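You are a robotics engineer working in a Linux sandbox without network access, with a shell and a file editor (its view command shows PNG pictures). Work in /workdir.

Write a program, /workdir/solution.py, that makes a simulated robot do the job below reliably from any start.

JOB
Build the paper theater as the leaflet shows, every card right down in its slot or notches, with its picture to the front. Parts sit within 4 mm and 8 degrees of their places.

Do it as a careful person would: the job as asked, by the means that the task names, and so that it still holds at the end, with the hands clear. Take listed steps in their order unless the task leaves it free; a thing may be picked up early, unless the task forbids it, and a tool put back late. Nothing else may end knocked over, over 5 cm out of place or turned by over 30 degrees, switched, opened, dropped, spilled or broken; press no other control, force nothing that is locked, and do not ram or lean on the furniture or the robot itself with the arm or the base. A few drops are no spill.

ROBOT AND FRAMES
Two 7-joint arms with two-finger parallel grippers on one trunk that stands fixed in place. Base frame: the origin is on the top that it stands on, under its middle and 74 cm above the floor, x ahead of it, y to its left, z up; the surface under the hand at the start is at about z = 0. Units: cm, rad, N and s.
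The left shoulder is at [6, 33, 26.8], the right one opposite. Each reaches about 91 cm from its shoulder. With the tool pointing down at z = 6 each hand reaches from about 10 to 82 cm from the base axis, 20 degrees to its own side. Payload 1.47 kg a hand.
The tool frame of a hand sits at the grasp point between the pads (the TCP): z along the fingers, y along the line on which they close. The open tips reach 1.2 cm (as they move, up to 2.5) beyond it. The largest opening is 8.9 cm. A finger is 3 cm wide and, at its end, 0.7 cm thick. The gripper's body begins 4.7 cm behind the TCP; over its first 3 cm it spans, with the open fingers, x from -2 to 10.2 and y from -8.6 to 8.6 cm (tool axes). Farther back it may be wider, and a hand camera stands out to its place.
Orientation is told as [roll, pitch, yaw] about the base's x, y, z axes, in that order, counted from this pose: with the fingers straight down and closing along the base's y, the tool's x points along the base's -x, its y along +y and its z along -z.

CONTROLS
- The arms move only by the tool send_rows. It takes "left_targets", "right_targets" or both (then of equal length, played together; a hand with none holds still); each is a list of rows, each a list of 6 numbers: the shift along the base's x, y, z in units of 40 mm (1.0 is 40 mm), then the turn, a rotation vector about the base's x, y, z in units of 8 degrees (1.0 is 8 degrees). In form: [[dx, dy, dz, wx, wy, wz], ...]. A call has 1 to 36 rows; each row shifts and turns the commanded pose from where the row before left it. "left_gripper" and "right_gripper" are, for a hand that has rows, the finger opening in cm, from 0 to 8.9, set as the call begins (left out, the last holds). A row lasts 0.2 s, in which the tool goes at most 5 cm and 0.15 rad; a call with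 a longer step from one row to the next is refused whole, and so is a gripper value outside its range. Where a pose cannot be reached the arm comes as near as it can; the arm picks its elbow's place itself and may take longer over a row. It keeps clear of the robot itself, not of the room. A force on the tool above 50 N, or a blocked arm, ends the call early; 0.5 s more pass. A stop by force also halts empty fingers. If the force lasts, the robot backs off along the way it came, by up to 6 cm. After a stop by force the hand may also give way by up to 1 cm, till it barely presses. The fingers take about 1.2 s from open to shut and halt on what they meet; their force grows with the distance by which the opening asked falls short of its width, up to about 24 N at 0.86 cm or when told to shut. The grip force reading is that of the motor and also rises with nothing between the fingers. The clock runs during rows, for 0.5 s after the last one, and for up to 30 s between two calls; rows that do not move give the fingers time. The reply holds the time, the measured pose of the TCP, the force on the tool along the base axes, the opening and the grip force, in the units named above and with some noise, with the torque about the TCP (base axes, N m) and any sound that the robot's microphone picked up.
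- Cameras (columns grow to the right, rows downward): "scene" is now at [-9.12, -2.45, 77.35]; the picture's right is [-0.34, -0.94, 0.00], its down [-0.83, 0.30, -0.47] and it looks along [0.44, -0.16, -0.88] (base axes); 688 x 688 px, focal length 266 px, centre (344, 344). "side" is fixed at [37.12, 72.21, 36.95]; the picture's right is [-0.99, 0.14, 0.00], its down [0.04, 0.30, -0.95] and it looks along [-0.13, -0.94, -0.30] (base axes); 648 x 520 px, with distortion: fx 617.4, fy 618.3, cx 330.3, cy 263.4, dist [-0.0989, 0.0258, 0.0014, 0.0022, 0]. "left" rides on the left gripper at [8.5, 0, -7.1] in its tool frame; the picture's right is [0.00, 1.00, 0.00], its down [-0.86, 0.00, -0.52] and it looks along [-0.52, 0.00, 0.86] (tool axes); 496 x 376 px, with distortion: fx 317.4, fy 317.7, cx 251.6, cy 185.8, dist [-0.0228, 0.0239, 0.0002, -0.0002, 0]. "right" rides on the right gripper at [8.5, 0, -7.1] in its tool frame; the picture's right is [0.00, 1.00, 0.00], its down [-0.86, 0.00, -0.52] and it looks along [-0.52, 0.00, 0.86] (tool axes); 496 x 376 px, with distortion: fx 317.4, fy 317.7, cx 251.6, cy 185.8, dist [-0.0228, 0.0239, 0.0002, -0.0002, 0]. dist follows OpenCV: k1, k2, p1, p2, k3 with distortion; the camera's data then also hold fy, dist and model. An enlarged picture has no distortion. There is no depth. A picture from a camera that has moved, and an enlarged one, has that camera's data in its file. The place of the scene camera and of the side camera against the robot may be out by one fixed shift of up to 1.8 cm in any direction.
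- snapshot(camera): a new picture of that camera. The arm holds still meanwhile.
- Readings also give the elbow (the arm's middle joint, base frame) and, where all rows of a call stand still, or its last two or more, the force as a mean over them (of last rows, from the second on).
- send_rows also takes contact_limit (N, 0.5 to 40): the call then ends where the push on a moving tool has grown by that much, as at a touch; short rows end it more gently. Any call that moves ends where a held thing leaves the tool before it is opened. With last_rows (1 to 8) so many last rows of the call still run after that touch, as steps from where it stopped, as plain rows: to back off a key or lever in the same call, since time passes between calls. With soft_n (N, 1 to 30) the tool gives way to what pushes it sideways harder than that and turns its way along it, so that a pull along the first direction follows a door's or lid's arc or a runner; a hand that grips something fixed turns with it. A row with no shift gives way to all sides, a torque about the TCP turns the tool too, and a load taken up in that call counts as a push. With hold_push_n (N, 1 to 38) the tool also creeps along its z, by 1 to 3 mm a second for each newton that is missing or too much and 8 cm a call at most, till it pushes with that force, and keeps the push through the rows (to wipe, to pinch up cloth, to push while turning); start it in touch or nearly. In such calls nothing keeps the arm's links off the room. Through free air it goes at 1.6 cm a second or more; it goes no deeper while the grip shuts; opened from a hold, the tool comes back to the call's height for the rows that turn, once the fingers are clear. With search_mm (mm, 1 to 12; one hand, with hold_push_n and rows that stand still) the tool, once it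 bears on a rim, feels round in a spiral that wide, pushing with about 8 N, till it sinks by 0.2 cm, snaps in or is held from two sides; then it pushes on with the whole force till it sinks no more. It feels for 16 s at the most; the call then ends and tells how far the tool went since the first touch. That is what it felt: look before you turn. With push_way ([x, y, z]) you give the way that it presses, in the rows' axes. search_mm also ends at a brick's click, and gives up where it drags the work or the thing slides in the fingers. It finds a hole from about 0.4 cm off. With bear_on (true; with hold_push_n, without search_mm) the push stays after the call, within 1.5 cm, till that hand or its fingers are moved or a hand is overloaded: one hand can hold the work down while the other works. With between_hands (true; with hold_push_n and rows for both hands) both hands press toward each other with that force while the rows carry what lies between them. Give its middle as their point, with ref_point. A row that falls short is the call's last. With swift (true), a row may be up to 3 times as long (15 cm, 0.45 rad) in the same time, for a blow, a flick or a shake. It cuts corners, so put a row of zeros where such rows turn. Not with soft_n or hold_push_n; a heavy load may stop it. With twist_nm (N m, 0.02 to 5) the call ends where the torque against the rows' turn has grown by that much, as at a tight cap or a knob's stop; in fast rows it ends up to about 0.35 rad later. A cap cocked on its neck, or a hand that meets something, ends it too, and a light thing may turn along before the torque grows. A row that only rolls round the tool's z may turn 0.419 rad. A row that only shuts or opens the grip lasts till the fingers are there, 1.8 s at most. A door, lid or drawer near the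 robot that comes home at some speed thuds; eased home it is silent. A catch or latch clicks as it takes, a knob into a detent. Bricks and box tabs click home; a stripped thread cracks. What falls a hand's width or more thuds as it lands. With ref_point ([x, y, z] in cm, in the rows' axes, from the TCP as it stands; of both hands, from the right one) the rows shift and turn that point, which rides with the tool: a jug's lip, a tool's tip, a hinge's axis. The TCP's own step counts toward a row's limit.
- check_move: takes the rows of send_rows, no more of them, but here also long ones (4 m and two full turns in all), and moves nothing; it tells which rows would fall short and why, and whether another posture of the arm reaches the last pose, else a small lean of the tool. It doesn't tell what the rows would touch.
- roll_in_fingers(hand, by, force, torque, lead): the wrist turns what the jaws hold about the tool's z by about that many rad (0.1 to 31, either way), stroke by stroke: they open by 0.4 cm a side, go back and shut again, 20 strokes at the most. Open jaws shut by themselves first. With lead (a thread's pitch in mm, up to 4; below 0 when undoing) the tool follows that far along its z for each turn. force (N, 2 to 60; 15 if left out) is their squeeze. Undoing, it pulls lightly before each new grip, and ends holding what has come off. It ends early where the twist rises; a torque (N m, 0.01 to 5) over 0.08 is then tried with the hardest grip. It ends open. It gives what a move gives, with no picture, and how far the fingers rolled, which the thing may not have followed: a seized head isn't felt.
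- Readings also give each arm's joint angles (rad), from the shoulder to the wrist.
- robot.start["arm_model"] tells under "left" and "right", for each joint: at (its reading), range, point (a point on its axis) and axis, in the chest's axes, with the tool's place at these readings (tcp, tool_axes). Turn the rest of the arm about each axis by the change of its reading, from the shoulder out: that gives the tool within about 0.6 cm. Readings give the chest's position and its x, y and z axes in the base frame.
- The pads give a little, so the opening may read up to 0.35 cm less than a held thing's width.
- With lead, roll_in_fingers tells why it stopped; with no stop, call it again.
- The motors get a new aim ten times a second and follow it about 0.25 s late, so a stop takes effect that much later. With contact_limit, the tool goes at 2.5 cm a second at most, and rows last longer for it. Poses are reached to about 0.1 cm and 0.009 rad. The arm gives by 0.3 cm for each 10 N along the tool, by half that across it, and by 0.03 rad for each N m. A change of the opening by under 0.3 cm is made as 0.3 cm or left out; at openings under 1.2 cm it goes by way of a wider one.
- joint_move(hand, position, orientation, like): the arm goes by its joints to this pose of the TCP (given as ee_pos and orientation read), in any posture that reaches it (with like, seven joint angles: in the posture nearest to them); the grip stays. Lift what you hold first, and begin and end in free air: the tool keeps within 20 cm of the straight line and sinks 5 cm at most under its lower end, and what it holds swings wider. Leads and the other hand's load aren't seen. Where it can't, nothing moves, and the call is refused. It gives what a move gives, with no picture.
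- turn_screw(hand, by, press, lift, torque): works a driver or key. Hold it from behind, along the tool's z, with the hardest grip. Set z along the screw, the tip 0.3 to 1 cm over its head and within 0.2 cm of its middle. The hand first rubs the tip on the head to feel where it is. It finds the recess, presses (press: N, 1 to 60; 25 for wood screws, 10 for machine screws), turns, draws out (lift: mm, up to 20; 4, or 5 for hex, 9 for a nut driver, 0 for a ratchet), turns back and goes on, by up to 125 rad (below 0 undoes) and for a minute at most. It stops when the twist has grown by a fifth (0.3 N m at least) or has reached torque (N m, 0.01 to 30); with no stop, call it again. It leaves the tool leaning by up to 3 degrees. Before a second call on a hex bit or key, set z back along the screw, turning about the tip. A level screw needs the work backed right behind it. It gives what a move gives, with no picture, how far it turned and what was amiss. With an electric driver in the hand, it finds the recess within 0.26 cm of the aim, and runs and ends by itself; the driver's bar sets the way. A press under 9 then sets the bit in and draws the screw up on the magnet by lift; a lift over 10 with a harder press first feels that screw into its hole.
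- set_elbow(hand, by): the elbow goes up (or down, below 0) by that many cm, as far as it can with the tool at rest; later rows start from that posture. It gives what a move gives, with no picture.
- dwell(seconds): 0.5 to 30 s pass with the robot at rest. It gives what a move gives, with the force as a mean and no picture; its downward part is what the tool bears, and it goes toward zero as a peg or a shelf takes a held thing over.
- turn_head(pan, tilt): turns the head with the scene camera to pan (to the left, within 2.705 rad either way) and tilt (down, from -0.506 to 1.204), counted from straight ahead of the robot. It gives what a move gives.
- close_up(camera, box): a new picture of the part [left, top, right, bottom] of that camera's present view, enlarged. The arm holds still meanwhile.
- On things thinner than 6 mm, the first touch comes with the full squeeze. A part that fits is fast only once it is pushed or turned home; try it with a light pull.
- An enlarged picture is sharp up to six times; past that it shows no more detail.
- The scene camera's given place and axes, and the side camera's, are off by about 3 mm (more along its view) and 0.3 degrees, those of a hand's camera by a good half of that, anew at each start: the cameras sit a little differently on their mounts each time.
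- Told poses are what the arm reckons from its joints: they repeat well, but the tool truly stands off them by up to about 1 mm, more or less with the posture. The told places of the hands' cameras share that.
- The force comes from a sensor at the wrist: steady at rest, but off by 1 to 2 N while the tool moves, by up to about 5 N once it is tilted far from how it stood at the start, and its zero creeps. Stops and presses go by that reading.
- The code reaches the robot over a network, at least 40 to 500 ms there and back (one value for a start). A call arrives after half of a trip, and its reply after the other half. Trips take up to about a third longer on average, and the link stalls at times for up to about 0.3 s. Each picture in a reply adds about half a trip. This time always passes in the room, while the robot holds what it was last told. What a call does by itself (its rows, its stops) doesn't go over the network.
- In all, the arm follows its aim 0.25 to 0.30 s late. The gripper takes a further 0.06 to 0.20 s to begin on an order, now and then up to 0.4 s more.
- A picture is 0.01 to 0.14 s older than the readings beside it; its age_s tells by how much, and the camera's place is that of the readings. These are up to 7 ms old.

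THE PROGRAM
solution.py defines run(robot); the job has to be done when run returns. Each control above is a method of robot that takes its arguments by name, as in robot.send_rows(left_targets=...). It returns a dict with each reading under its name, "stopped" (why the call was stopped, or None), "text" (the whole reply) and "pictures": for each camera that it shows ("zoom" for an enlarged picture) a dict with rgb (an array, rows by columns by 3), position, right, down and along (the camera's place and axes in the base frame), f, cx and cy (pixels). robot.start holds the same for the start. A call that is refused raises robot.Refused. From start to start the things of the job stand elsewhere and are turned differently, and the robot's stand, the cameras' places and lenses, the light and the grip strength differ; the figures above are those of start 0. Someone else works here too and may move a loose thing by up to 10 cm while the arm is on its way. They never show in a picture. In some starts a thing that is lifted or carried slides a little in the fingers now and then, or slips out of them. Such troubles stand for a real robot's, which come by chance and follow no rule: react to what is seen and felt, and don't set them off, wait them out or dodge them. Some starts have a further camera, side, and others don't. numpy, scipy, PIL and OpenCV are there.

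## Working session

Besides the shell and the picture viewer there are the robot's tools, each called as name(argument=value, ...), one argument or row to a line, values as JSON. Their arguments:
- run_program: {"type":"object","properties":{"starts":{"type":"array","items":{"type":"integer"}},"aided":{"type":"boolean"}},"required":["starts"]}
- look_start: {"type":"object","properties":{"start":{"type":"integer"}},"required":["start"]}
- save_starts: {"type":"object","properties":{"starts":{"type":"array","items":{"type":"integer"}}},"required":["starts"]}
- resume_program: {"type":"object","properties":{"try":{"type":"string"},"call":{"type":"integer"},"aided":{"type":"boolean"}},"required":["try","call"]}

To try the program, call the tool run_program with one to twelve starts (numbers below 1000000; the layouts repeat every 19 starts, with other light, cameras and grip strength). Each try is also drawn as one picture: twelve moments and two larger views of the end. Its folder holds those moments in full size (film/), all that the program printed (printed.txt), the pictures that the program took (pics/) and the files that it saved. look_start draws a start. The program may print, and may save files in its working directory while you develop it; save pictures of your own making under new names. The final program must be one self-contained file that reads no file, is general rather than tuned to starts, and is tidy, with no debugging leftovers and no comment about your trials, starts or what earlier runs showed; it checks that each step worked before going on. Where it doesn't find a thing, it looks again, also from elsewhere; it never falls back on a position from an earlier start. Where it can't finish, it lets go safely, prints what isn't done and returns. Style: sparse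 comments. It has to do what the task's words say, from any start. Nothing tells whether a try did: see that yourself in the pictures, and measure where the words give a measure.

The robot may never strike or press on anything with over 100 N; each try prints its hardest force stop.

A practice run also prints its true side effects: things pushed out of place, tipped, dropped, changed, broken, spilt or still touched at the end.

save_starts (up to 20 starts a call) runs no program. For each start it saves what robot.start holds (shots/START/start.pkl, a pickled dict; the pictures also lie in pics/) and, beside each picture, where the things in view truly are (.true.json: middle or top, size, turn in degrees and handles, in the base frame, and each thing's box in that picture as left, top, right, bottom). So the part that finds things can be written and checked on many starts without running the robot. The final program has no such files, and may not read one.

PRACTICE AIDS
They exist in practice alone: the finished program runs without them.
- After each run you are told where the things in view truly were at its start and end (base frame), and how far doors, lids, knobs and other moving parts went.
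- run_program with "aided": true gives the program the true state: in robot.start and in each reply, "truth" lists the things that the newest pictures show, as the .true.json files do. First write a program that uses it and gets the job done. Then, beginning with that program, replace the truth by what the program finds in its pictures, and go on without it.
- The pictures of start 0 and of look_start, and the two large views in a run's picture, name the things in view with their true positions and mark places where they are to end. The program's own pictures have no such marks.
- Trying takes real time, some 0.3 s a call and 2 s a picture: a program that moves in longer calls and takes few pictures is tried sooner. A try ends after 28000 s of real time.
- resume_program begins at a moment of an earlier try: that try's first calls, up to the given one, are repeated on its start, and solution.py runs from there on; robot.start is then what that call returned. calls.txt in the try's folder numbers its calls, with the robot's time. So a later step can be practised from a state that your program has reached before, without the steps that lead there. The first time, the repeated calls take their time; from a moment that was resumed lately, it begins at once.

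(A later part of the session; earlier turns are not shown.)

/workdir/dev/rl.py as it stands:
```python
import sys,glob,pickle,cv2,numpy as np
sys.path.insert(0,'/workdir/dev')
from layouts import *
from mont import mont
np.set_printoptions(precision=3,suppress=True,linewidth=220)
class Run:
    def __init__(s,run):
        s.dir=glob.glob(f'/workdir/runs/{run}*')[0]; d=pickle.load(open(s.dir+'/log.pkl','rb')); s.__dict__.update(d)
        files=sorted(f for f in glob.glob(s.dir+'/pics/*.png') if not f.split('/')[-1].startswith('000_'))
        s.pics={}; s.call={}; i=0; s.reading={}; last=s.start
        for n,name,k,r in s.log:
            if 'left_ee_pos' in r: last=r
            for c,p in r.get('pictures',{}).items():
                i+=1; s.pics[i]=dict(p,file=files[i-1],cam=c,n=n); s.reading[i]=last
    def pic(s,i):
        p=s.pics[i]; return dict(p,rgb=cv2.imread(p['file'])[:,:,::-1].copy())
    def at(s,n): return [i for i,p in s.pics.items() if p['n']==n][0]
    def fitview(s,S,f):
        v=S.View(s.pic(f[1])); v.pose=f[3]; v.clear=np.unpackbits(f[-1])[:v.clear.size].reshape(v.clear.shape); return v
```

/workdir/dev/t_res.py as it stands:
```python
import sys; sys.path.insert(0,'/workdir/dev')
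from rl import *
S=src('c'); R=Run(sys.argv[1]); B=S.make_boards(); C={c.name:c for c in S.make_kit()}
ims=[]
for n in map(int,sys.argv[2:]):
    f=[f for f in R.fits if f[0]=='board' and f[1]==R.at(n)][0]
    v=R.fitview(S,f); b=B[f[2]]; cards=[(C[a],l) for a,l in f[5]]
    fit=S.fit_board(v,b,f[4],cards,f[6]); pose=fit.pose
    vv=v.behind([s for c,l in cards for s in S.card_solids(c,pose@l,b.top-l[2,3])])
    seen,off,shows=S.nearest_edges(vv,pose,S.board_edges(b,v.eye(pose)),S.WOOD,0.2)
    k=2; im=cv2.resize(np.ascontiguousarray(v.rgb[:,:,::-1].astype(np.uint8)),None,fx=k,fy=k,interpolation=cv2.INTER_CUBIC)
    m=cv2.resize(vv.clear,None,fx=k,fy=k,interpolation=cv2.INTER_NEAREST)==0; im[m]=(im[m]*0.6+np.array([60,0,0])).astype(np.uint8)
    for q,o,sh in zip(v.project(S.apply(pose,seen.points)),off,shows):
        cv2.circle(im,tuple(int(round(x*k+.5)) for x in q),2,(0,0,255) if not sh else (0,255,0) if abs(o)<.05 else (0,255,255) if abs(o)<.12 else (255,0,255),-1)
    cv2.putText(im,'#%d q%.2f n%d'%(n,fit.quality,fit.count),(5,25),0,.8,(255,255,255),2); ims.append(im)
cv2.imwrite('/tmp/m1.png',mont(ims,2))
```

run_program(
  starts=[0,3,4,5],
  aided=true,
)

```text
start 0: the program ran to its end; ended at 943 s after 410 calls; force stops 0; side effects: none; picture: runs/009_start0/film.png
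truly, at the start (base frame, cm): theater base middle [36.8, -12.0, 1.1], turned -136.0 degrees; night sky card middle [31.7, -38.8, 7.5], turned -77.0 degrees; hill card middle [42.5, 14.6, 4.3], turned -110.0 degrees; pine tree card middle [25.6, -45.6, 5.2], turned -77.0 degrees; cottage card middle [34.4, 13.4, 4.4], turned -110.0 degrees; hedgehog card middle [23.5, -36.3, 3.2], turned -77.0 degrees; toadstool card middle [37.5, 21.8, 3.6], turned -110.0 degrees; fence card middle [17.4, -42.1, 2.4], turned -77.0 degrees; stage arch middle [46.2, 13.3, 7.5], turned -110.0 degrees; notched rail middle [32.4, 18.4, 2.2], turned -110.0 degrees; notched rail middle [20.9, -41.3, 2.2], turned -77.0 degrees; moon hanger middle [28.0, -39.7, 4.0], turned -77.0 degrees; cloud hanger middle [39.2, 15.9, 3.3], turned -110.0 degrees; card holder middle [39.2, 15.9, 0.9], turned -110.0 degrees; leaflet middle [63.5, -13.0, 13.3], turned -89.0 degrees; mini mister middle [38.3, 33.5, 4.1], turned -90.0 degrees
truly, at the end (base frame, cm): theater base middle [36.8, -12.0, 1.1], turned -136.0 degrees; night sky card middle [40.9, -16.3, 7.7], turned -136.0 degrees; hill card middle [39.3, -14.5, 4.5], turned -136.0 degrees; pine tree card middle [40.9, -9.7, 5.3], turned -136.0 degrees; cottage card middle [35.2, -15.2, 4.6], turned -136.0 degrees; hedgehog card middle [36.8, -10.2, 3.4], turned -136.0 degrees; toadstool card middle [31.9, -15.1, 3.8], turned -136.0 degrees; fence card middle [34.3, -9.4, 2.6], turned -136.0 degrees; stage arch middle [32.6, -7.7, 7.7], turned -136.0 degrees; notched rail middle [42.5, -6.4, 14.2], turned 134.0 degrees; notched rail middle [31.1, -17.5, 14.2], turned -46.0 degrees; moon hanger middle [38.5, -13.7, 12.8], turned -136.0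 degrees; cloud hanger middle [35.1, -10.3, 13.5], turned -136.0 degrees
 0.2 lean 0 u -0.0
  #323 look (39.13 15.83 -110.45°) q1.00 n262 reach 0 d(0.33 -0.11 -0.19°)
  #325 look (39.09 15.71 -110.38°) q0.85 n97 reach 0 d(0.13 0.01 0.07°)
  #332 show q1.00 d [-0.223  0.077] 0.27° head [-0.015  0.645 -0.801]
  #335 look (36.73 -12.06 -135.98°) q1.00 n60 reach 0 d(0.01 -0.01 -0.10°)
  #337 look (36.69 -12.02 -136.20°) q1.00 n55 reach 0 d(-0.01 -0.06 -0.21°)
    #338 line ok   z12.55 err [-0.13 -0.03  0.35] [-0.  7.  2.] F [-0.1, -0.1, 5.0] 0.28
  fed 0.05
== right rail #341 t792 right cost 1.4 lean 28 u 0.8
  #345 look (24.43 -40.58 -76.61°) q1.00 n245 reach 1.5 d(-0.86 -0.08 0.00°)
  #347 look (24.44 -40.61 -76.55°) q1.00 n167 reach 0 d(0.02 0.00 0.06°)
  #354 show q1.00 d [-0.089  0.106] -0.22° head [-0.019  0.635 -0.748]
  #357 look (36.77 -11.95 -136.06°) q1.00 n28 reach 0 d(-0.10 -0.00 0.14°)
  #359 look (36.76 -11.96 -136.10°) q1.00 n27 reach 0 d(0.01 0.00 -0.05°)
    #360 line STOP z12.56 err [0.   0.03 0.36] [ 0.  6. -1.] F [-0.7, 0.6, 0.7] 0.28
  fed 0.06
== moon hanger #363 t843 right cost 0.7 lean 15 u 0.4
  #366 look (24.40 -40.58 -76.57°) q1.00 n307 reach 0 d(-0.04 -0.03 -0.02°)
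  #368 look (24.45 -40.62 -76.51°) q0.93 n253 reach 0 d(0.05 0.04 0.05°)
  #375 show q1.00 d [-0.065  0.045] 0.28° head [ 0.015  0.634 -0.774]
  #378 look (36.80 -12.06 -135.69°) q1.00 n49 reach 0 d(0.04 0.10 0.41°)
  #380 look (36.78 -12.03 -135.59°) q1.00 n31 reach 0 d(-0.01 -0.04 0.10°)
    #381 line ok   z9.36 err [-0.07  0.02  0.36] [-0.  3.  0.] F [-1.2, -0.6, 5.7] 0.28
  fed 0.06
== cloud hanger #384 t888 left cost 0.2 lean 0 u -0.0
  #388 look (39.12 15.85 -110.45°) q1.00 n286 reach 0 d(-0.15 -0.02 -0.06°)
  #390 look (39.13 15.82 -110.44°) q0.78 n240 reach 0 d(0.03 0.02 0.00°)
  #397 show q1.00 d [-0.072 -0.017] 0.14° head [ 0.019  0.645 -0.827]
  #400 look (36.77 -12.03 -136.00°) q1.00 n12 reach 0 d(0.01 -0.00 -0.41°)
  #402 look (36.77 -12.06 -136.00°) q1.00 n20 reach 0 d(0.02 0.01 -0.01°)
    #403 line ok   z10.62 err [-0.04  0.13  0.32] [ 4. -3. -2.] F [-0.3, 0.3, 5.1] 0.28
  fed 0.02
TRUTH bad=0: night 0.04 -0.06 0.00 y0 t0 | hill -0.06 -0.07 0.05 y0 t0 | pine 0.05 -0.01 -0.05 y0 t1 | cottage -0.03 -0.01 0.05 y0 t0 | hedgehog -0.05 -0.09 0.00 y0 t0 | toadstool 0.08 0.03 -0.04 y0 t1 | fence -0.01 -0.01 0.05 y0 t0 | stage 0.03 -0.01 0.00 y0 t0 | left 0.01 -0.07 0.00 y0 t0 | right -0.08 -0.00 0.00 y0 t0 | moon -0.04 0.00 0.00 y0 t0 | cloud 0.04 -0.00 0.05 y0 t0
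END t942 calls 410 pics 100 cpu 24

start 3: the program ran to its end; ended at 445 s after 215 calls; force stops 0; side effects: theater pine is still touched; picture: runs/009_start3/film.png
truly, at the start (base frame, cm): theater base middle [30.8, 5.9, 1.1], turned 95.0 degrees; night sky card middle [40.0, -25.0, 7.5], turned -96.0 degrees; hill card middle [29.3, 30.1, 4.3], turned -108.0 degrees; pine tree card middle [32.0, -29.3, 5.2], turned -96.0 degrees; cottage card middle [21.2, 28.5, 4.4], turned -108.0 degrees; hedgehog card middle [33.1, -19.9, 3.2], turned -96.0 degrees; toadstool card middle [23.9, 37.1, 3.6], turned -108.0 degrees; fence card middle [25.4, -23.4, 2.4], turned -96.0 degrees; stage arch middle [32.9, 28.9, 7.5], turned -108.0 degrees; notched rail middle [19.0, 33.4, 2.2], turned -108.0 degrees; notched rail middle [29.0, -23.8, 2.2], turned -96.0 degrees; moon hanger middle [36.1, -24.6, 4.0], turned -96.0 degrees; cloud hanger middle [25.8, 31.2, 3.3], turned -108.0 degrees; leaflet middle [53.7, 12.1, 13.3], turned -93.0 degrees; mini mister middle [38.3, 48.5, 4.1], turned -90.0 degrees; black dauber middle [45.3, 48.5, 3.9], turned -105.0 degrees
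truly, at the end (base frame, cm): theater base middle [30.8, 5.9, 1.1], turned 95.0 degrees; night sky card middle [24.8, 5.4, 7.7], turned 95.0 degrees; hill card middle [27.3, 5.6, 4.5], turned 95.0 degrees; pine tree card middle [30.4, 1.6, 7.8], turned 95.0 degrees; cottage card middle [21.2, 28.5, 4.4], turned -108.0 degrees; hedgehog card middle [33.0, -19.9, 3.2], turned -96.0 degrees; toadstool card middle [23.9, 37.1, 3.6], turned -108.0 degrees; fence card middle [25.4, -23.4, 2.4], turned -96.0 degrees; stage arch middle [32.9, 28.9, 7.5], turned -108.0 degrees; notched rail middle [19.0, 33.4, 2.2], turned -108.0 degrees; notched rail middle [29.0, -23.8, 2.2], turned -96.0 degrees; moon hanger middle [36.1, -24.6, 4.0], turned -96.0 degrees; cloud hanger middle [25.8, 31.2, 3.3], turned -108.0 degrees; leaflet middle [53.7, 12.1, 13.3], turned -93.0 degrees; card holder middle [32.6, -24.2, 0.9], turned -96.0 degrees; card holder middle [25.8, 31.2, 0.9], turned -108.0 degrees
ith the night sky (32.51 -24.22 -96.63°)
  #196 found holder with the stage arch (26.10 31.39 -107.96°)
  #199 show q1.00 d [-0.162 -0.448] 0.92° head [ 0.267  0.094 -0.267]
  #202 look (30.83 6.09 95.26°) q1.00 n177 reach 0 d(0.15 -0.11 0.15°)
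  #204 look (30.83 6.27 95.39°) q0.74 n142 reach 0 d(0.18 -0.02 0.13°)
    #205 line STOP z2.10 err [-0.06 -0.06  0.7 ] [-2.  4. -2.] F [-0.6, -0.4, 1.2] 0.27
    #207 line STOP z2.09 err [-0.03 -0.12  0.69] [-2.  4.  6.] F [-0.5, -0.1, 1.0] 0.27
    #209 line STOP z2.22 err [ 0.02 -0.02  0.82] [-2.  2. -2.] F [0.0, -0.4, 1.4] 0.27
    #211 line STOP z2.22 err [ 0.   -0.01  0.81] [-2.  4. -2.] F [-0.1, -0.1, 1.2] 0.27
    #213 line STOP z2.23 err [ 0.02 -0.1   0.84] [-4. -0. -3.] F [0.7, 0.1, 1.1] 0.27
   ! #214 feed_in: Trouble the card does not go in
   ! #214 place: Trouble the card does not go in
Traceback (most recent call last):
  File "solution.py", line 1347, in run
    try: _run(PX)
         ~~~~^^^^
  File "solution.py", line 1224, in run
    Builder(robot).build()
    ~~~~~~~~~~~~~~~~~~~~^^
  File "solution.py", line 1219, in build
    self.persist(self.transfer, card)
    ~~~~~~~~~~~~^^^^^^^^^^^^^^^^^^^^^
  File "solution.py", line 1202, in persist
    return step(*arguments)
  File "solution.py", line 1336, in transfer
    r = _transfer(self, card); None
  File "solution.py", line 1192, in transfer
    self.place(self.plan.seat)
    ~~~~~~~~~~^^^^^^^^^^^^^^^^
  File "solution.py", line 1254, in f
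    try: r = orig(self, *a, **k)
             ~~~~^^^^^^^^^^^^^^^
  File "solution.py", line 1161, in place
    above = early + self.feed_in(base.pose @ seat @ card.release, travel, 0 if early else 0.3)
                    ~~~~~~~~~~~~^^^^^^^^^^^^^^^^^^^^^^^^^^^^^^^^^^^^^^^^^^^^^^^^^^^^^^^^^^^^^^
  File "solution.py", line 1254, in f
    try: r = orig(self, *a, **k)
             ~~~~^^^^^^^^^^^^^^^
  File "solution.py", line 1146, in feed_in
    raise Trouble("the card does not go in")
<run_path>.Trouble: the card does not go in
TRUTH bad=10: night 0.02 0.02 0.00 y0 t0 | hill 0.01 -0.09 0.05 y0 t0 | BAD pine 0.35 -0.43 2.55 y0 t2 | BAD cottage 19.95 6.39 -0.15 y157 t0 | BAD hedgehog -24.69 1.26 -0.20 y169 t0 | BAD toadstool 26.08 5.35 -0.24 y157 t0 | BAD fence -28.72 11.53 -0.15 y169 t0 | BAD stage 22.73 1.90 -0.20 y157 t2 | BAD left -21.43 4.38 -12.00 y79 t0 | BAD right 20.42 9.36 -12.00 y67 t0 | BAD moon -30.85 -5.02 -8.80 y169 t0 | BAD cloud 25.64 5.18 -10.15 y157 t0
END t445 calls 215 pics 55 cpu 10

start 4: the program ran to its end; ended at 210 s after 112 calls; force stops 0; side effects: theater hills is still touched; picture: runs/009_start4/film.png
truly, at the start (base frame, cm): theater base middle [14.4, 0.3, 1.1], turned 89.0 degrees; night sky card middle [33.4, -24.6, 7.5], turned -79.0 degrees; hill card middle [31.1, 26.6, 4.3], turned -104.0 degrees; pine tree card middle [27.1, -31.1, 5.2], turned -79.0 degrees; cottage card middle [23.1, 24.6, 4.4], turned -104.0 degrees; hedgehog card middle [25.3, -21.7, 3.2], turned -79.0 degrees; toadstool card middle [25.4, 33.3, 3.6], turned -104.0 degrees; fence card middle [19.1, -27.3, 2.4], turned -79.0 degrees; stage arch middle [34.8, 25.7, 7.5], turned -104.0 degrees; notched rail middle [20.6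, 29.3, 2.2], turned -104.0 degrees; notched rail middle [22.6, -26.6, 2.2], turned -79.0 degrees; moon hanger middle [29.7, -25.3, 4.0], turned -79.0 degrees; cloud hanger middle [27.6, 27.5, 3.3], turned -104.0 degrees; black dauber middle [35.3, 48.5, 3.9], turned -105.0 degrees; pink dauber middle [35.3, 55.5, 3.9], turned -65.0 degrees; mini mister middle [28.3, 48.5, 4.1], turned -90.0 degrees
truly, at the end (base frame, cm): theater base middle [14.4, 0.3, 1.1], turned 89.0 degrees; night sky card middle [8.4, 0.4, 7.7], turned 89.0 degrees; hill card middle [32.2, -5.1, 34.3], turned 49.0 degrees; pine tree card middle [27.1, -31.1, 5.2], turned -79.0 degrees; cottage card middle [23.1, 24.6, 4.4], turned -104.0 degrees; hedgehog card middle [25.3, -21.7, 3.2], turned -79.0 degrees; toadstool card middle [25.4, 33.3, 3.6], turned -104.0 degrees; fence card middle [19.1, -27.3, 2.4], turned -79.0 degrees; stage arch middle [34.9, 25.7, 7.5], turned -104.0 degrees; notched rail middle [20.6, 29.3, 2.2], turned -104.0 degrees; notched rail middle [22.6, -26.6, 2.2], turned -79.0 degrees; moon hanger middle [29.7, -25.3, 4.0], turned -79.0 degrees; cloud hanger middle [27.6, 27.5, 3.3], turned -104.0 degrees; leaflet middle [53.6, 6.8, 13.3], turned -93.0 degrees; flower page middle [12.8, -70.3, 1.5], turned -92.0 degrees; heart page middle [3.8, -70.3, 1.5], turned -88.0 degrees
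, -2.6060703896057267, -0.876304495673368, 2.073232570723778]} it found no way there; nothing moved
   ! #95 place: Trouble joint_move was refused: it found no way there; nothing moved
    detour
  #98 found theater base (14.69 0.45 89.33°)
  #98 found holder with the night sky (26.28 -25.89 -79.22°)
  #98 found holder with the stage arch (27.79 27.73 -104.46°)
  #101 show q1.00 d [ 0.122 -1.183] -8.30° head [-0.557  0.63  -0.848]
   ! #101 place: Trouble the hand does not reach the card's place
  #103 found theater base (14.67 0.45 89.31°)
  #103 found holder with the night sky (26.29 -25.89 -79.22°)
  #103 found holder with the stage arch (27.77 27.71 -104.47°)
  #106 show q0.97 d [ 0.498 -1.771] -12.50° head [-0.555  0.63  -0.85 ]
   ! #106 place: Trouble the hand does not reach the card's place
  #108 found theater base (14.67 0.45 89.32°)
  #108 found holder with the night sky (26.29 -25.88 -79.21°)
  #108 found holder with the stage arch (27.76 27.70 -104.46°)
  #111 show q1.00 d [ 1.142 -2.641] -19.06° head [-0.57   0.63  -0.838]
   ! #111 place: Trouble the hand does not reach the card's place
Traceback (most recent call last):
  File "solution.py", line 1347, in run
    try: _run(PX)
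         ~~~~^^^^
  File "solution.py", line 1224, in run
    Builder(robot).build()
    ~~~~~~~~~~~~~~~~~~~~^^
  File "solution.py", line 1219, in build
    self.persist(self.transfer, card)
    ~~~~~~~~~~~~^^^^^^^^^^^^^^^^^^^^^
  File "solution.py", line 1202, in persist
    return step(*arguments)
  File "solution.py", line 1336, in transfer
    r = _transfer(self, card); None
  File "solution.py", line 1192, in transfer
    self.place(self.plan.seat)
    ~~~~~~~~~~^^^^^^^^^^^^^^^^
  File "solution.py", line 1254, in f
    try: r = orig(self, *a, **k)
             ~~~~^^^^^^^^^^^^^^^
  File "solution.py", line 1152, in place
    raise Trouble("the hand does not reach the card's place")
<run_path>.Trouble: the hand does not reach the card's place
TRUTH bad=11: night -0.00 0.00 0.00 y0 t0 | BAD hill -5.09 -21.49 29.85 y-40 t63 | BAD pine -26.57 -14.45 -0.15 y-168 t0 | BAD cottage 21.05 -9.47 -0.15 y167 t0 | BAD hedgehog -20.61 -10.08 -0.20 y-168 t0 | BAD toadstool 27.59 -9.22 -0.24 y167 t0 | BAD fence -27.51 -1.58 -0.15 y-168 t0 | BAD stage 25.75 -14.05 -0.20 y167 t2 | BAD left -18.75 -8.67 -12.00 y-78 t0 | BAD right 21.10 -5.69 -12.00 y77 t0 | BAD moon -25.33 -18.14 -8.80 y-168 t0 | BAD cloud 27.43 -10.32 -10.15 y167 t0
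END t209 calls 112 pics 35 cpu 14

start 5: the program ran to its end; ended at 770 s after 327 calls; force stops 0; side effects: none; picture: runs/009_start5/film.png
truly, at the start (base frame, cm): theater base middle [37.6, -0.9, 1.1], turned 150.0 degrees; night sky card middle [35.6, -30.6, 7.5], turned -103.0 degrees; hill card middle [36.0, 27.6, 4.3], turned -88.0 degrees; pine tree card middle [27.2, -34.0, 5.2], turned -103.0 degrees; cottage card middle [29.0, 23.4, 4.4], turned -88.0 degrees; hedgehog card middle [29.3, -24.7, 3.2], turned -103.0 degrees; toadstool card middle [28.7, 32.3, 3.6], turned -88.0 degrees; fence card middle [21.3, -27.3, 2.4], turned -103.0 degrees; stage arch middle [39.9, 27.7, 7.5], turned -88.0 degrees; notched rail middle [25.3, 27.2, 2.2], turned -88.0 degrees; notched rail middle [24.8, -28.1, 2.2], turned -103.0 degrees; moon hanger middle [31.8, -29.7, 4.0], turned -103.0 degrees; cloud hanger middle [32.4, 27.5, 3.3], turned -88.0 degrees; black dauber middle [45.3, 43.5, 3.9], turned -105.0 degrees; pink dauber middle [45.3, 50.5, 3.9], turned -65.0 degrees; mini mister middle [38.3, 43.5, 4.1], turned -90.0 degrees
truly, at the end (base frame, cm): theater base middle [37.4, -1.0, 1.1], turned 150.0 degrees; night sky card middle [34.4, -6.2, 7.7], turned 150.0 degrees; hill card middle [35.7, -4.2, 4.5], turned 150.0 degrees; pine tree card middle [40.8, -4.3, 5.3], turned 150.0 degrees; cottage card middle [33.9, -0.4, 4.6], turned 150.0 degrees; hedgehog card middle [39.1, -0.6, 3.4], turned 150.0 degrees; toadstool card middle [33.2, 2.8, 3.8], turned 150.0 degrees; fence card middle [39.3, 2.1, 2.6], turned 150.0 degrees; stage arch middle [40.5, 4.2, 7.7], turned 150.0 degrees; notched rail middle [44.4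, -5.0, 14.2], turned 60.0 degrees; notched rail middle [24.8, -28.1, 2.2], turned -103.0 degrees; moon hanger middle [31.8, -29.7, 4.0], turned -103.0 degrees; cloud hanger middle [32.4, 27.5, 3.3], turned -88.0 degrees; dauber cap middle [24.3, 57.5, 1.0], turned 90.0 degrees; dauber cap middle [24.3, 50.5, 1.0], turned 90.0 degrees; heart page middle [13.8, -75.3, 1.5], turned -88.0 degrees
line 68, in call
           ~~~~~~~~~~~~^^
Refused: it found no way there; nothing moved

The above exception was the direct cause of the following exception:

Traceback (most recent call last):
  File "solution.py", line 1347, in run
    try: _run(PX)
         ~~~~^^^^
  File "solution.py", line 1224, in run
    Builder(robot).build()
    ~~~~~~~~~~~~~~~~~~~~^^
  File "solution.py", line 1219, in build
    self.persist(self.transfer, card)
    ~~~~~~~~~~~~^^^^^^^^^^^^^^^^^^^^^
  File "solution.py", line 1202, in persist
    return step(*arguments)
  File "solution.py", line 1336, in transfer
    r = _transfer(self, card); None
  File "solution.py", line 1189, in transfer
    self.pick(card, self.plan)
    ~~~~~~~~~^^^^^^^^^^^^^^^^^
  File "solution.py", line 1254, in f
    try: r = orig(self, *a, **k)
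             ~~~~^^^^^^^^^^^^^^^
  File "solution.py", line 1087, in pick
    self.go(hand, plan.pick)
    ~~~~~~~^^^^^^^^^^^^^^^^^
  File "solution.py", line 947, in go
    self.travel(hand, station.posture)
    ~~~~~~~~~~~^^^^^^^^^^^^^^^^^^^^^^^
  File "solution.py", line 937, in travel
    if not self.rig.swing(hand, self.planner.arms[hand].tool_poses(q[None])[0], q):
           ~~~~~~~~~~~~~~^^^^^^^^^^^^^^^^^^^^^^^^^^^^^^^^^^^^^^^^^^^^^^^^^^^^^^^^^
  File "solution.py", line 1299, in swing
    r = _swing(self, hand, pose, posture); d = self.joints(hand) - posture
  File "solution.py", line 880, in swing
    return not self.call("joint_move", hand=hand, position=pose[:3, 3].tolist(), orientation=angles.tolist(),
               ~~~~~~~~~^^^^^^^^^^^^^^^^^^^^^^^^^^^^^^^^^^^^^^^^^^^^^^^^^^^^^^^^^^^^^^^^^^^^^^^^^^^^^^^^^^^^^
  File "solution.py", line 834, in call
    raise Trouble(f"{control} was refused: {refusal}") from refusal
<run_path>.Trouble: joint_move was refused: it found no way there; nothing moved
TRUTH bad=3: night -0.00 0.00 0.00 y0 t0 | hill -0.13 0.02 0.05 y0 t0 | pine 0.01 -0.04 -0.05 y0 t1 | cottage -0.07 0.03 0.05 y0 t0 | hedgehog -0.07 0.00 -0.00 y0 t0 | toadstool -0.06 0.01 -0.04 y0 t1 | fence -0.10 -0.03 0.05 y0 t0 | stage -0.08 -0.05 0.00 y0 t0 | left -0.06 -0.04 0.00 y0 t0 | BAD right -16.06 -0.04 0.00 y0 t0 | BAD moon -9.50 25.25 -8.80 y107 t0 | BAD cloud 18.58 -19.78 -10.15 y122 t0
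END t760 calls 327 pics 78 cpu 23
```

```bash
cd /workdir; ls -la --time-style=full-iso runs/009*/log.pkl; cat > dev/brief.sh <<'EOF'
#!/bin/bash
# brief.sh run : the printed log without plain looks and tracebacks
grep -v -E '^\s+(File|return|try:|self\.|r = |~|\^|Builder|above|raise|if not|like)|look .*reach 0|^Traceback|^$' /workdir/runs/$1*/printed.txt | cut -c1-${2:-170}
EOF
chmod +x dev/brief.sh; dev/brief.sh 009_start0
```

```text
-rw-r--r-- 1 agent agent 8649959 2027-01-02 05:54:08.246049482 +0000 runs/009_start0/log.pkl
-rw-r--r-- 1 agent agent 4841409 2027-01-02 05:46:52.882028668 +0000 runs/009_start3/log.pkl
-rw-r--r-- 1 agent agent 5026056 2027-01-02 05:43:05.998017822 +0000 runs/009_start4/log.pkl
-rw-r--r-- 1 agent agent 7312387 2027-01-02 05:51:21.322041502 +0000 runs/009_start5/log.pkl
  #5 found holder with the stage arch (39.52 15.08 -110.15°)
  #14 found theater base (36.67 -12.24 -136.18°)
  #24 found holder with the night sky (24.38 -40.53 -76.49°)
  camera_fix [-0.078  0.053 -0.143] [ 2.003 -2.043 -1.227] (36.82 -12.03 -136.14°) q1.00 n1164
  head left [-0.399  0.65  -0.507]
  camera_fix [ 0.06   0.185 -0.372] [-0.106 -0.203 -0.228] (36.85 -12.03 -135.77°) q1.00 n1171
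  head right [-0.373  0.639 -0.478]
== night sky #58 t119 right cost 0.0 lean 0 u -0.0
  #70 show q0.98 d [-0.102  0.09 ] 0.14° head [-0.043  0.635 -0.73 ]
    #76 line STOP z1.83 err [-0.03  0.06  1.43] [ 0.  8. -1.] F [0.0, -0.2, -0.6] 0.28
    #78 line STOP z0.79 err [ 0.02 -0.09  0.39] [-2. -2. -1.] F [-0.8, -0.2, 0.6] 0.28
  fed 0.09
== hill #83 t175 left cost 0.7 lean -36 u -9.7
  #87 look (39.23 15.93 -110.30°) q1.00 n101 reach 1.5 d(-0.70 -0.57 -0.15°)
  #96 show q1.00 d [0.062 0.006] -0.16° head [ 0.008  0.645 -0.818]
    #102 line STOP z0.73 err [-0.01  0.02  0.33] [ 6. -2.  4.] F [-0.1, 0.2, -0.3] 0.28
  fed 0.03
  press with left yaw 90 cost 0.1
    #110 line STOP z10.62 err [-0.04 -0.05 -0.57] [-1.  0. -4.] F [0.1, -0.1, 0.7] 0.0
  pressed -0.03
== pine tree #112 t248 right cost 1.1 lean 0 u -0.0
  #125 show q1.00 d [0.027 0.017] -0.36° head [-0.168  0.637 -0.634]
    #131 line ok   z1.43 err [-0.06  0.01  0.03] [-3.  5.  0.] F [0.4, 0.2, 0.2] 0.28
  fed 0.03
  press with right yaw 0 cost 0.0
    #139 line STOP z12.44 err [ 0.04  0.05 -0.59] [ 2. -0. -0.] F [-0.4, 0.0, 0.4] 0.0
  pressed -0.01
== cottage #141 t319 left cost 2.4 lean -0 u 0.0
  #154 show q1.00 d [0.17  0.048] -0.29° head [ 0.001  0.645 -0.813]
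    #160 line ok   z1.68 err [ 0.04 -0.03  0.03] [-2.  0.  3.] F [0.0, -0.3, -0.2] 0.28
  fed 0.03
  press with left yaw -90 cost 0.0
    #168 line STOP z10.81 err [ 0.06 -0.03 -0.56] [0. 0. 5.] F [-0.2, 0.0, 0.6] 0.0
  pressed -0.04
== hedgehog #170 t390 right cost 5.2 lean 15 u 0.9
    detour
    detour
  #185 show q1.00 d [-0.037 -0.04 ] -0.13° head [-0.096  0.636 -0.69 ]
    #191 line STOP z0.74 err [-0.08  0.    0.34] [-0.  1.  1.] F [-0.5, -0.3, 1.2] 0.28
  fed 0.04
== toadstool #194 t449 left cost 0.2 lean 0 u -0.0
  #207 show q1.00 d [-0.049 -0.019] -0.19° head [ 0.013  0.645 -0.822]
    #213 line STOP z2.12 err [0.02 0.03 1.72] [ 0.  2. -4.] F [-0.4, 0.3, 0.8] 0.32
    #215 line STOP z2.24 err [0.01 0.05 1.84] [2. 1. 4.] F [-0.3, -0.2, 0.7] 0.32
    #217 line ok   z0.73 err [0.02 0.04 0.33] [-5. -0. -4.] F [-0.3, 1.6, 7.3] 0.32
  fed 0.03
== fence #220 t512 right cost 5.6 lean 15 u 4.2
  #233 show q0.99 d [ 0.103 -0.295] -3.49° head [-0.059  0.635 -0.718]
    #239 line STOP z0.75 err [-0.08 -0.03  0.35] [-1.  2. -0.] F [-1.1, 0.1, 0.1] 0.32
  fed 0.05
== stage arch #242 t567 left cost 0.2 lean 0 u -0.0
  #255 show q0.96 d [-0.03   0.071] -0.05° head [-0.032  0.645 -0.787]
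    #261 line STOP z1.91 err [-0.03  0.04  1.51] [-1. -6. -2.] F [0.0, 0.7, 0.6] 0.28
    #263 line STOP z2.26 err [-0.01  0.11  1.86] [ 2. -1.  6.] F [-0.1, 0.3, 0.8] 0.28
    #265 line STOP z1.90 err [-0.02  0.06  1.5 ] [-2. -8. -3.] F [0.5, 0.8, 1.5] 0.28
    #267 line STOP z2.25 err [-0.04  0.11  1.85] [-0. -1. -3.] F [-0.1, 0.4, 0.7] 0.28
    #269 line STOP z2.25 err [0.01 0.09 1.85] [ 0. -1.  7.] F [-0.4, 0.2, 1.0] 0.28
   ! #270 feed_in: Trouble the card does not go in
   ! #270 place: Trouble the card does not go in
  #273 found theater base (37.52 -12.18 -135.65°)
  #273 found holder with the stage arch (39.39 16.10 -110.27°)
  #278 found holder with the night sky (24.72 -41.41 -76.57°)
  #282 show q1.00 d [-0.533 -0.224] 1.81° head [-0.061  0.646 -0.766]
  #285 look (36.80 -12.06 -136.09°) q1.00 n42 reach 1.5 d(0.44 -0.59 -0.43°)
    #288 line STOP z1.95 err [0.06 0.07 1.55] [ -2. -14.  -1.] F [0.2, 1.3, 1.5] 0.28
    #290 line STOP z2.26 err [-0.04  0.11  1.86] [-2.  1. -1.] F [-0.4, 0.4, 1.0] 0.28
    #292 line STOP z1.77 err [-0.05  0.14  1.37] [ 0. -3.  3.] F [0.0, 0.2, -0.3] 0.28
    #294 line STOP z2.23 err [0.06 0.01 1.83] [-2. -1.  5.] F [-0.3, -0.3, 0.7] 0.28
    #296 line STOP z2.23 err [0.03 0.08 1.83] [-0.  1.  3.] F [-0.7, -0.2, 1.0] 0.28
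   ! #297 feed_in: Trouble the card does not go in
   ! #297 place: Trouble the card does not go in
  #300 found theater base (37.51 -12.19 -135.60°)
  #300 found holder with the stage arch (39.35 16.11 -110.26°)
  #305 found holder with the night sky (24.70 -41.40 -76.61°)
  #309 show q0.99 d [-0.239 -0.252] 1.85° head [-0.066  0.646 -0.762]
  #312 look (36.81 -12.06 -136.12°) q1.00 n42 reach 1.5 d(0.41 -0.58 -0.52°)
    #315 line ok   z0.72 err [-0.01  0.14  0.32] [ 2. -3. -2.] F [-0.6, 1.5, 5.2] 0.28
  fed 0.02
== left rail #320 t746 left cost 0.2 lean 0 u -0.0
  #332 show q1.00 d [-0.223  0.077] 0.27° head [-0.015  0.645 -0.801]
    #338 line ok   z12.55 err [-0.13 -0.03  0.35] [-0.  7.  2.] F [-0.1, -0.1, 5.0] 0.28
  fed 0.05
== right rail #341 t792 right cost 1.4 lean 28 u 0.8
  #345 look (24.43 -40.58 -76.61°) q1.00 n245 reach 1.5 d(-0.86 -0.08 0.00°)
  #354 show q1.00 d [-0.089  0.106] -0.22° head [-0.019  0.635 -0.748]
    #360 line STOP z12.56 err [0.   0.03 0.36] [ 0.  6. -1.] F [-0.7, 0.6, 0.7] 0.28
  fed 0.06
== moon hanger #363 t843 right cost 0.7 lean 15 u 0.4
  #375 show q1.00 d [-0.065  0.045] 0.28° head [ 0.015  0.634 -0.774]
    #381 line ok   z9.36 err [-0.07  0.02  0.36] [-0.  3.  0.] F [-1.2, -0.6, 5.7] 0.28
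  fed 0.06
== cloud hanger #384 t888 left cost 0.2 lean 0 u -0.0
  #397 show q1.00 d [-0.072 -0.017] 0.14° head [ 0.019  0.645 -0.827]
    #403 line ok   z10.62 err [-0.04  0.13  0.32] [ 4. -3. -2.] F [-0.3, 0.3, 5.1] 0.28
  fed 0.02
TRUTH bad=0: night 0.04 -0.06 0.00 y0 t0 | hill -0.06 -0.07 0.05 y0 t0 | pine 0.05 -0.01 -0.05 y0 t1 | cottage -0.03 -0.01 0.05 y0 t0 | hedgehog -0.05 -0.09 0.00 y0 t0 | 
END t942 calls 410 pics 100 cpu 24
```

```bash
cd /workdir; sed -n '/== stage arch/,/== left rail/p' runs/009_start0/printed.txt | grep look; for s in 3 4 5; do echo ---- $s; dev/brief.sh 009_start$s | grep -v -E "found|TRUTH|fed|press with" | cut -c1-140 | head -62; done
```

```text
  #246 look (39.12 15.85 -110.49°) q1.00 n162 reach 0 d(-0.03 0.01 -0.07°)
  #248 look (39.13 15.84 -110.47°) q1.00 n168 reach 0 d(0.01 0.01 0.02°)
  #258 look (36.81 -12.03 -136.17°) q1.00 n40 reach 0 d(-0.04 0.11 -0.30°)
  #260 look (36.73 -12.06 -135.95°) q1.00 n32 reach 0 d(0.07 -0.03 0.22°)
  #285 look (36.80 -12.06 -136.09°) q1.00 n42 reach 1.5 d(0.44 -0.59 -0.43°)
  #287 look (36.73 -12.07 -135.95°) q1.00 n35 reach 0 d(0.05 -0.05 0.14°)
  #312 look (36.81 -12.06 -136.12°) q1.00 n42 reach 1.5 d(0.41 -0.58 -0.52°)
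  #314 look (36.74 -12.06 -135.88°) q1.00 n33 reach 0 d(0.05 -0.05 0.23°)
---- 3
  camera_fix [-0.088  0.139 -0.187] [ 1.55  -2.561 -1.347] (30.85 5.89 95.42°) q1.00 n1189
  head left [-0.033  0.09  -0.042]
  camera_fix [-0.005  0.221 -0.398] [ 2.278 -0.23  -0.218] (30.85 5.91 95.33°) q1.00 n1195
  head right [-0.029  0.095 -0.037]
== night sky #39 t60 right cost 0.0 lean 0 u -0.0
  #42 look (32.66 -24.08 -96.56°) q1.00 n73 reach 1.5 d(-0.36 0.33 0.10°)
  #51 show q1.00 d [0.077 0.03 ] 0.10° head [ 0.44   0.094 -0.402]
    #57 line STOP z1.92 err [0.03 0.01 1.52] [ 2. -5. -0.] F [-0.5, -0.5, -0.2] 0.27
    #59 line STOP z0.75 err [ 0.03 -0.04  0.35] [-0. -0. -2.] F [0.1, -0.6, 0.9] 0.27
== hill #64 t117 left cost 0.5 lean -36 u -9.7
  #77 show q1.00 d [-0.134 -0.429] 2.96° head [ 0.471  0.089 -0.434]
    detour
    #84 line STOP z0.73 err [-0.03 -0.01  0.33] [-0.  1.  1.] F [0.0, 0.6, 0.3] 0.27
    #92 line STOP z10.63 err [-0.02  0.07 -0.58] [ 4. -2.  7.] F [0.2, 0.4, 0.2] 0.0
  pressed -0.02
== pine tree #94 t192 right cost 0.6 lean 0 u -0.0
  #107 show q1.00 d [-0.052  0.091] 0.19° head [ 0.243  0.094 -0.248]
    #113 line STOP z2.24 err [ 0.09 -0.14  0.85] [-7. -1. -5.] F [-0.6, 0.6, 0.9] 0.27
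    #115 line STOP z2.19 err [ 0.01 -0.01  0.78] [2. 1. 4.] F [-0.5, -0.1, 1.1] 0.27
    #117 line STOP z2.24 err [ 0.03 -0.01  0.84] [2. 3. 4.] F [-0.3, -0.1, 1.1] 0.27
    #119 line STOP z2.23 err [ 0.   -0.11  0.82] [2. 2. 2.] F [-0.4, 0.5, 0.6] 0.27
    #121 line STOP z2.22 err [-0.03 -0.08  0.84] [-7.  3. -5.] F [-0.9, 0.3, 1.4] 0.27
   ! #122 feed_in: Trouble the card does not go in
   ! #122 place: Trouble the card does not go in
  #130 show q0.98 d [-0.042  0.098] -0.13° head [ 0.245  0.094 -0.25 ]
    #136 line STOP z2.07 err [-0.03 -0.05  0.68] [-2.  3. -2.] F [-0.3, -0.6, 1.2] 0.27
    #138 line STOP z2.14 err [ 0.01 -0.07  0.73] [ 3. -0. -2.] F [-0.1, 0.5, 1.1] 0.27
    #140 line STOP z2.23 err [ 0.05 -0.03  0.83] [5. 0. 7.] F [-0.7, -0.4, 1.1] 0.27
    #142 line STOP z2.21 err [-0.01 -0.1   0.81] [-5.  2. -2.] F [0.3, -0.2, 0.9] 0.27
    #144 line STOP z2.23 err [ 0.09 -0.12  0.85] [-5.  2. -2.] F [0.0, 0.4, 1.3] 0.27
   ! #145 feed_in: Trouble the card does not go in
   ! #145 place: Trouble the card does not go in
  #153 show q1.00 d [-0.005 -0.457] -0.08° head [ 0.286  0.094 -0.282]
    #159 line STOP z2.07 err [-0.03 -0.02  0.67] [ 7. -0. -3.] F [-0.3, 0.0, 0.5] 0.27
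    #161 line STOP z2.16 err [ 0.07 -0.04  0.75] [-3. -8.  6.] F [0.6, 0.1, 1.3] 0.27
    #163 line STOP z2.22 err [ 0.08 -0.12  0.83] [-4.  1. -3.] F [0.1, 0.2, 1.0] 0.27
    #165 line STOP z2.23 err [0.07 0.02 0.82] [ 5.  1. -2.] F [-0.2, 0.0, 0.9] 0.27
    #167 line STOP z2.25 err [ 0.06 -0.08  0.86] [-4.  1.  5.] F [0.0, 0.5, 1.5] 0.27
   ! #168 feed_in: Trouble the card does not go in
   ! #168 place: Trouble the card does not go in
  #176 show q1.00 d [-0.068 -0.436] 0.33° head [ 0.267  0.094 -0.267]
    #182 line STOP z2.06 err [-0.06 -0.09  0.66] [-5.  4.  4.] F [-0.2, -0.4, 0.7] 0.27
    #184 line STOP z2.22 err [-0.06  0.05  0.81] [ 1.  2. -4.] F [0.0, 0.3, 0.8] 0.27
    #186 line STOP z2.23 err [0.02 0.   0.84] [2. 1. 5.] F [-0.2, -0.2, 1.3] 0.27
    #188 line STOP z2.23 err [0.04 0.02 0.82] [ 1. -1. -4.] F [0.3, 0.2, 1.0] 0.27
    #190 line STOP z2.25 err [ 0.06 -0.02  0.86] [ 1.  1. -4.] F [-0.3, -0.3, 1.1] 0.27
   ! #191 feed_in: Trouble the card does not go in
   ! #191 place: Trouble the card does not go in
  #199 show q1.00 d [-0.162 -0.448] 0.92° head [ 0.267  0.094 -0.267]
    #205 line STOP z2.10 err [-0.06 -0.06  0.7 ] [-2.  4. -2.] F [-0.6, -0.4, 1.2] 0.27
    #207 line STOP z2.09 err [-0.03 -0.12  0.69] [-2.  4.  6.] F [-0.5, -0.1, 1.0] 0.27
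    #209 line STOP z2.22 err [ 0.02 -0.02  0.82] [-2.  2. -2.] F [0.0, -0.4, 1.4] 0.27
    #211 line STOP z2.22 err [ 0.   -0.01  0.81] [-2.  4. -2.] F [-0.1, -0.1, 1.2] 0.27
    #213 line STOP z2.23 err [ 0.02 -0.1   0.84] [-4. -0. -3.] F [0.7, 0.1, 1.1] 0.27
   ! #214 feed_in: Trouble the card does not go in
   ! #214 place: Trouble the card does not go in
<run_path>.Trouble: the card does not go in
END t445 calls 215 pics 55 cpu 10
---- 4
  camera_fix [-0.339  0.014  0.125] [ 1.749 -1.354 -0.237] (14.41 0.34 89.37°) q0.99 n1067
  head left [-0.622  0.631 -0.8  ]
  camera_fix [ 0.057  0.19  -0.456] [ 2.942 -0.769 -0.624] (14.35 0.31 89.53°) q0.99 n1082
  head right [-0.635  0.603 -0.812]
== night sky #50 t85 right cost 4.8 lean -0 u 0.0
  #53 look (26.11 -25.98 -78.95°) q1.00 n84 reach 1.5 d(-0.77 -0.70 0.27°)
  #62 show q0.99 d [0.134 0.053] -0.32° head [-0.557  0.602 -0.871]
    #68 line STOP z0.77 err [0.11 0.   0.37] [ 3. -2. -1.] F [0.1, -0.2, 0.1] 0.32
== hill #73 t137 left cost 16.0 lean 36 u 9.7
  #86 show q0.94 d [-0.119  0.156] 0.30° head [-0.456  0.629 -0.924]
    detour
   REFUSED joint_move {'hand': 'left', 'position': [10.867943582365996, 10.17876354715925, 25.078255879476927], 'orientation': [8.7424164574
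  #93 show q1.00 d [-0.119  0.098] 0.01° head [-0.56   0.63  -0.846]
    detour
   REFUSED joint_move {'hand': 'left', 'position': [11.294709748659145, 10.354244834119996, 25.085951421348952], 'orientation': [3.253352658
    detour
  #101 show q1.00 d [ 0.122 -1.183] -8.30° head [-0.557  0.63  -0.848]
   ! #101 place: Trouble the hand does not reach the card's place
  #106 show q0.97 d [ 0.498 -1.771] -12.50° head [-0.555  0.63  -0.85 ]
   ! #106 place: Trouble the hand does not reach the card's place
  #111 show q1.00 d [ 1.142 -2.641] -19.06° head [-0.57   0.63  -0.838]
   ! #111 place: Trouble the hand does not reach the card's place
<run_path>.Trouble: the hand does not reach the card's place
END t209 calls 112 pics 35 cpu 14
---- 5
  camera_fix [-0.043  0.028 -0.182] [1.143 0.77  0.527] (37.56 -0.94 150.25°) q1.00 n1171
  head left [-0.011  0.211 -0.014]
  camera_fix [ 0.124  0.008 -0.041] [0.575 1.651 0.72 ] (37.53 -0.94 149.93°) q1.00 n1166
  head right [0.011 0.225 0.013]
== night sky #39 t68 right cost 0.0 lean 0 u -0.0
  #42 look (28.34 -28.92 -103.06°) q1.00 n78 reach 1.5 d(-0.75 0.57 -0.35°)
  #51 show q1.00 d [-0.072 -0.332] 0.08° head [ 0.927  0.22  -0.703]
    #57 line STOP z0.85 err [ 0.01 -0.01  0.45] [ 3. -2.  0.] F [0.0, -0.2, 0.4] 0.28
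== hill #62 t119 right cost 1.1 lean 36 u 9.7
  #74 show q1.00 d [0.082 0.108] -0.24° head [ 0.893  0.22  -0.677]
    detour
    #81 line STOP z2.28 err [ 0.04 -0.05  1.88] [-6.  1. -4.] F [0.4, -0.9, 0.3] 0.28
    #83 line STOP z2.30 err [0.02 0.07 1.9 ] [ 2.  4. -4.] F [0.9, -0.5, -0.5] 0.32
    #85 line STOP z2.31 err [-0.    0.02  1.91] [ 6. -3.  5.] F [0.4, -0.6, 0.7] 0.28
    #87 line STOP z2.29 err [-0.03  0.02  1.89] [-6. -3. -3.] F [0.7, -0.6, 0.7] 0.28
    #89 line STOP z2.33 err [-0.01 -0.02  1.93] [ 2.  2. -2.] F [1.0, -0.7, 0.7] 0.28
   ! #90 feed_in: Trouble the card does not go in
   ! #90 place: Trouble the card does not go in
  #96 show q0.99 d [ 0.266 -0.236] -2.35° head [ 0.951  0.22  -0.722]
    #102 line STOP z2.10 err [0.04 0.03 1.7 ] [-0. -6. -3.] F [0.6, -0.2, -0.2] 0.32
    #104 line STOP z0.80 err [-0.01 -0.1   0.4 ] [-4.  3.  5.] F [0.6, -0.7, 0.5] 0.28
    #113 line STOP z10.64 err [ 0.02 -0.1  -0.59] [ 5. -3. -2.] F [-0.1, -0.3, 1.1] 0.0
  pressed -0.01
== pine tree #115 t249 right cost 1.9 lean -0 u 0.0
  #119 look (28.37 -28.85 -103.09°) q1.00 n200 reach 1.5 d(-0.61 0.71 -0.44°)
  #128 show q0.98 d [0.28  0.171] 0.13° head [ 0.859  0.22  -0.65 ]
    #134 line ok   z1.36 err [ 0.04  0.   -0.04] [ 3. -5. -1.] F [0.5, -0.2, 0.1] 0.28
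    #142 line STOP z12.40 err [ 0.    0.08 -0.55] [-5.  3.  3.] F [-0.3, 0.0, 0.8] 0.0
  pressed -0.05
== cottage #144 t322 left cost 2.6 lean 0 u -0.0
  #148 look (32.42 27.46 -87.92°) q1.00 n128 reach 1.5 d(0.45 0.70 -0.01°)
  #157 show q1.00 d [-0.055 -0.256] -0.38° head [ 0.926  0.207 -0.746]
    #163 line ok   z1.80 err [-0.06  0.    0.15] [ 4.  0. -2.] F [-0.3, 0.3, 3.0] 0.32
    #171 line STOP z10.84 err [-0.01 -0.03 -0.59] [-3.  4. -4.] F [-0.4, -0.3, 1.3] 0.0
  pressed -0.01
== hedgehog #173 t395 right cost 0.5 lean 0 u 0.5
  #186 show q0.98 d [-0.214  0.13 ] 0.00° head [ 0.877  0.22  -0.664]
    #192 line STOP z0.86 err [ 0.05 -0.01  0.46] [ 0. -2.  0.] F [0.1, -0.3, 0.6] 0.28
    #200 line STOP z8.59 err [ 0.05 -0.02 -0.64] [ 5. -0. -2.] F [0.3, -0.4, 0.5] 0.0
  pressed 0.04
== toadstool #202 t470 left cost 0.8 lean 0 u -0.0
  #215 show q1.00 d [0.003 0.121] -0.16° head [ 0.977  0.206 -0.785]
    #221 line STOP z0.82 err [-0.03 -0.01  0.42] [-2. -2.  1.] F [-0.4, -0.2, 1.0] 0.32
== fence #224 t524 right cost 2.5 lean -28 u -4.5
  #237 show q0.99 d [-0.028  0.184] 0.14° head [ 0.92   0.22  -0.698]
    #243 line STOP z0.85 err [-0.01 -0.02  0.45] [ 4. -1. -2.] F [-1.0, 0.5, 0.7] 0.28
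== stage arch #246 t580 left cost 0.0 lean 0 u -0.0
  #259 show q0.98 d [0.004 0.117] -0.43° head [ 0.956  0.207 -0.769]
    #265 line STOP z0.85 err [ 0.   -0.02  0.45] [-2. -3. -3.] F [-0.4, 0.0, 1.3] 0.28
== left rail #270 t634 right cost 1.2 lean 0 u -0.0
   REFUSED joint_move {'hand': 'right', 'position': [37.999999999999986, 4.440892098500626e-15, 41.999999999999986], 'orientation': [0.66300
  #286 show q1.00 d [-0.15   0.178] -0.12° head [ 0.931  0.22  -0.706]
  #289 look (37.47 -1.03 150.05°) q1.00 n60 reach 1.5 d(0.56 0.32 -0.13°)
    #292 line STOP z12.91 err [ 0.08 -0.05  0.71] [7. 3. 2.] F [-0.4, 0.2, 0.1] 0.28
    #294 line STOP z12.92 err [ 0.1  -0.01  0.72] [ 0.  1. -0.] F [-0.3, 0.0, 0.3] 0.28
    #296 line STOP z12.93 err [0.18 0.01 0.73] [-0.  2.  2.] F [-0.1, -0.2, 0.6] 0.28
    #298 line STOP z13.16 err [ 0.12 -0.1   0.96] [-2. -5.  4.] F [0.8, -0.5, -0.2] 0.28
    #300 line STOP z12.90 err [0.01 0.05 0.7 ] [-5.  4.  4.] F [-0.6, 0.3, 0.2] 0.28
   ! #301 feed_in: Trouble the card does not go in
   ! #301 place: Trouble the card does not go in
  #307 show q0.98 d [-0.163 -0.071] -0.15° head [ 0.914  0.22  -0.693]
  #310 look (37.39 -1.01 150.00°) q1.00 n61 reach 1.5 d(0.61 0.37 -0.06°)
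```

```bash
cd /workdir; export OMP_NUM_THREADS=1 OPENBLAS_NUM_THREADS=1; grep look runs/009_start3/printed.txt | sed -n 1,22p; python3 dev/t_res.py 009_start3 110 112 54 56
```

```text
  #42 look (32.66 -24.08 -96.56°) q1.00 n73 reach 1.5 d(-0.36 0.33 0.10°)
  #44 look (32.59 -24.12 -96.42°) q0.94 n76 reach 0 d(0.05 -0.06 0.15°)
  #54 look (30.86 5.91 95.38°) q1.00 n239 reach 0 d(-0.01 -0.02 0.05°)
  #56 look (30.89 5.96 95.42°) q1.00 n232 reach 0 d(0.05 -0.03 0.04°)
  #68 look (25.88 31.29 -107.81°) q1.00 n98 reach 0 d(0.01 0.14 0.28°)
  #70 look (25.90 31.32 -107.82°) q1.00 n73 reach 0 d(-0.03 0.01 -0.01°)
  #81 look (30.83 5.88 95.34°) q1.00 n176 reach 0 d(-0.07 0.06 -0.08°)
  #83 look (30.83 5.83 95.27°) q1.00 n153 reach 0 d(-0.06 0.00 -0.07°)
  #90 look (30.87 5.93 95.33°) q1.00 n108 reach 0 d(0.10 -0.05 0.06°)
  #98 look (32.63 -24.10 -96.48°) q1.00 n123 reach 0 d(-0.03 0.03 -0.06°)
  #100 look (32.58 -24.17 -96.53°) q0.95 n120 reach 0 d(0.08 -0.04 -0.05°)
  #110 look (30.83 6.05 95.28°) q1.00 n178 reach 0 d(0.13 0.03 -0.04°)
  #112 look (30.83 6.24 95.38°) q0.80 n145 reach 0 d(0.19 -0.02 0.09°)
  #133 look (30.86 6.01 95.25°) q1.00 n183 reach 0 d(0.06 -0.14 0.15°)
  #135 look (30.84 6.23 95.38°) q0.80 n145 reach 0 d(0.22 -0.00 0.13°)
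  #156 look (30.87 6.04 95.28°) q1.00 n181 reach 0 d(0.10 -0.15 0.17°)
  #158 look (30.84 6.23 95.37°) q0.83 n146 reach 0 d(0.19 0.02 0.09°)
  #179 look (30.87 6.04 95.29°) q1.00 n186 reach 0 d(0.10 -0.15 0.17°)
  #181 look (30.84 6.24 95.34°) q0.80 n145 reach 0 d(0.19 0.01 0.05°)
  #202 look (30.83 6.09 95.26°) q1.00 n177 reach 0 d(0.15 -0.11 0.15°)
  #204 look (30.83 6.27 95.39°) q0.74 n142 reach 0 d(0.18 -0.02 0.13°)
```

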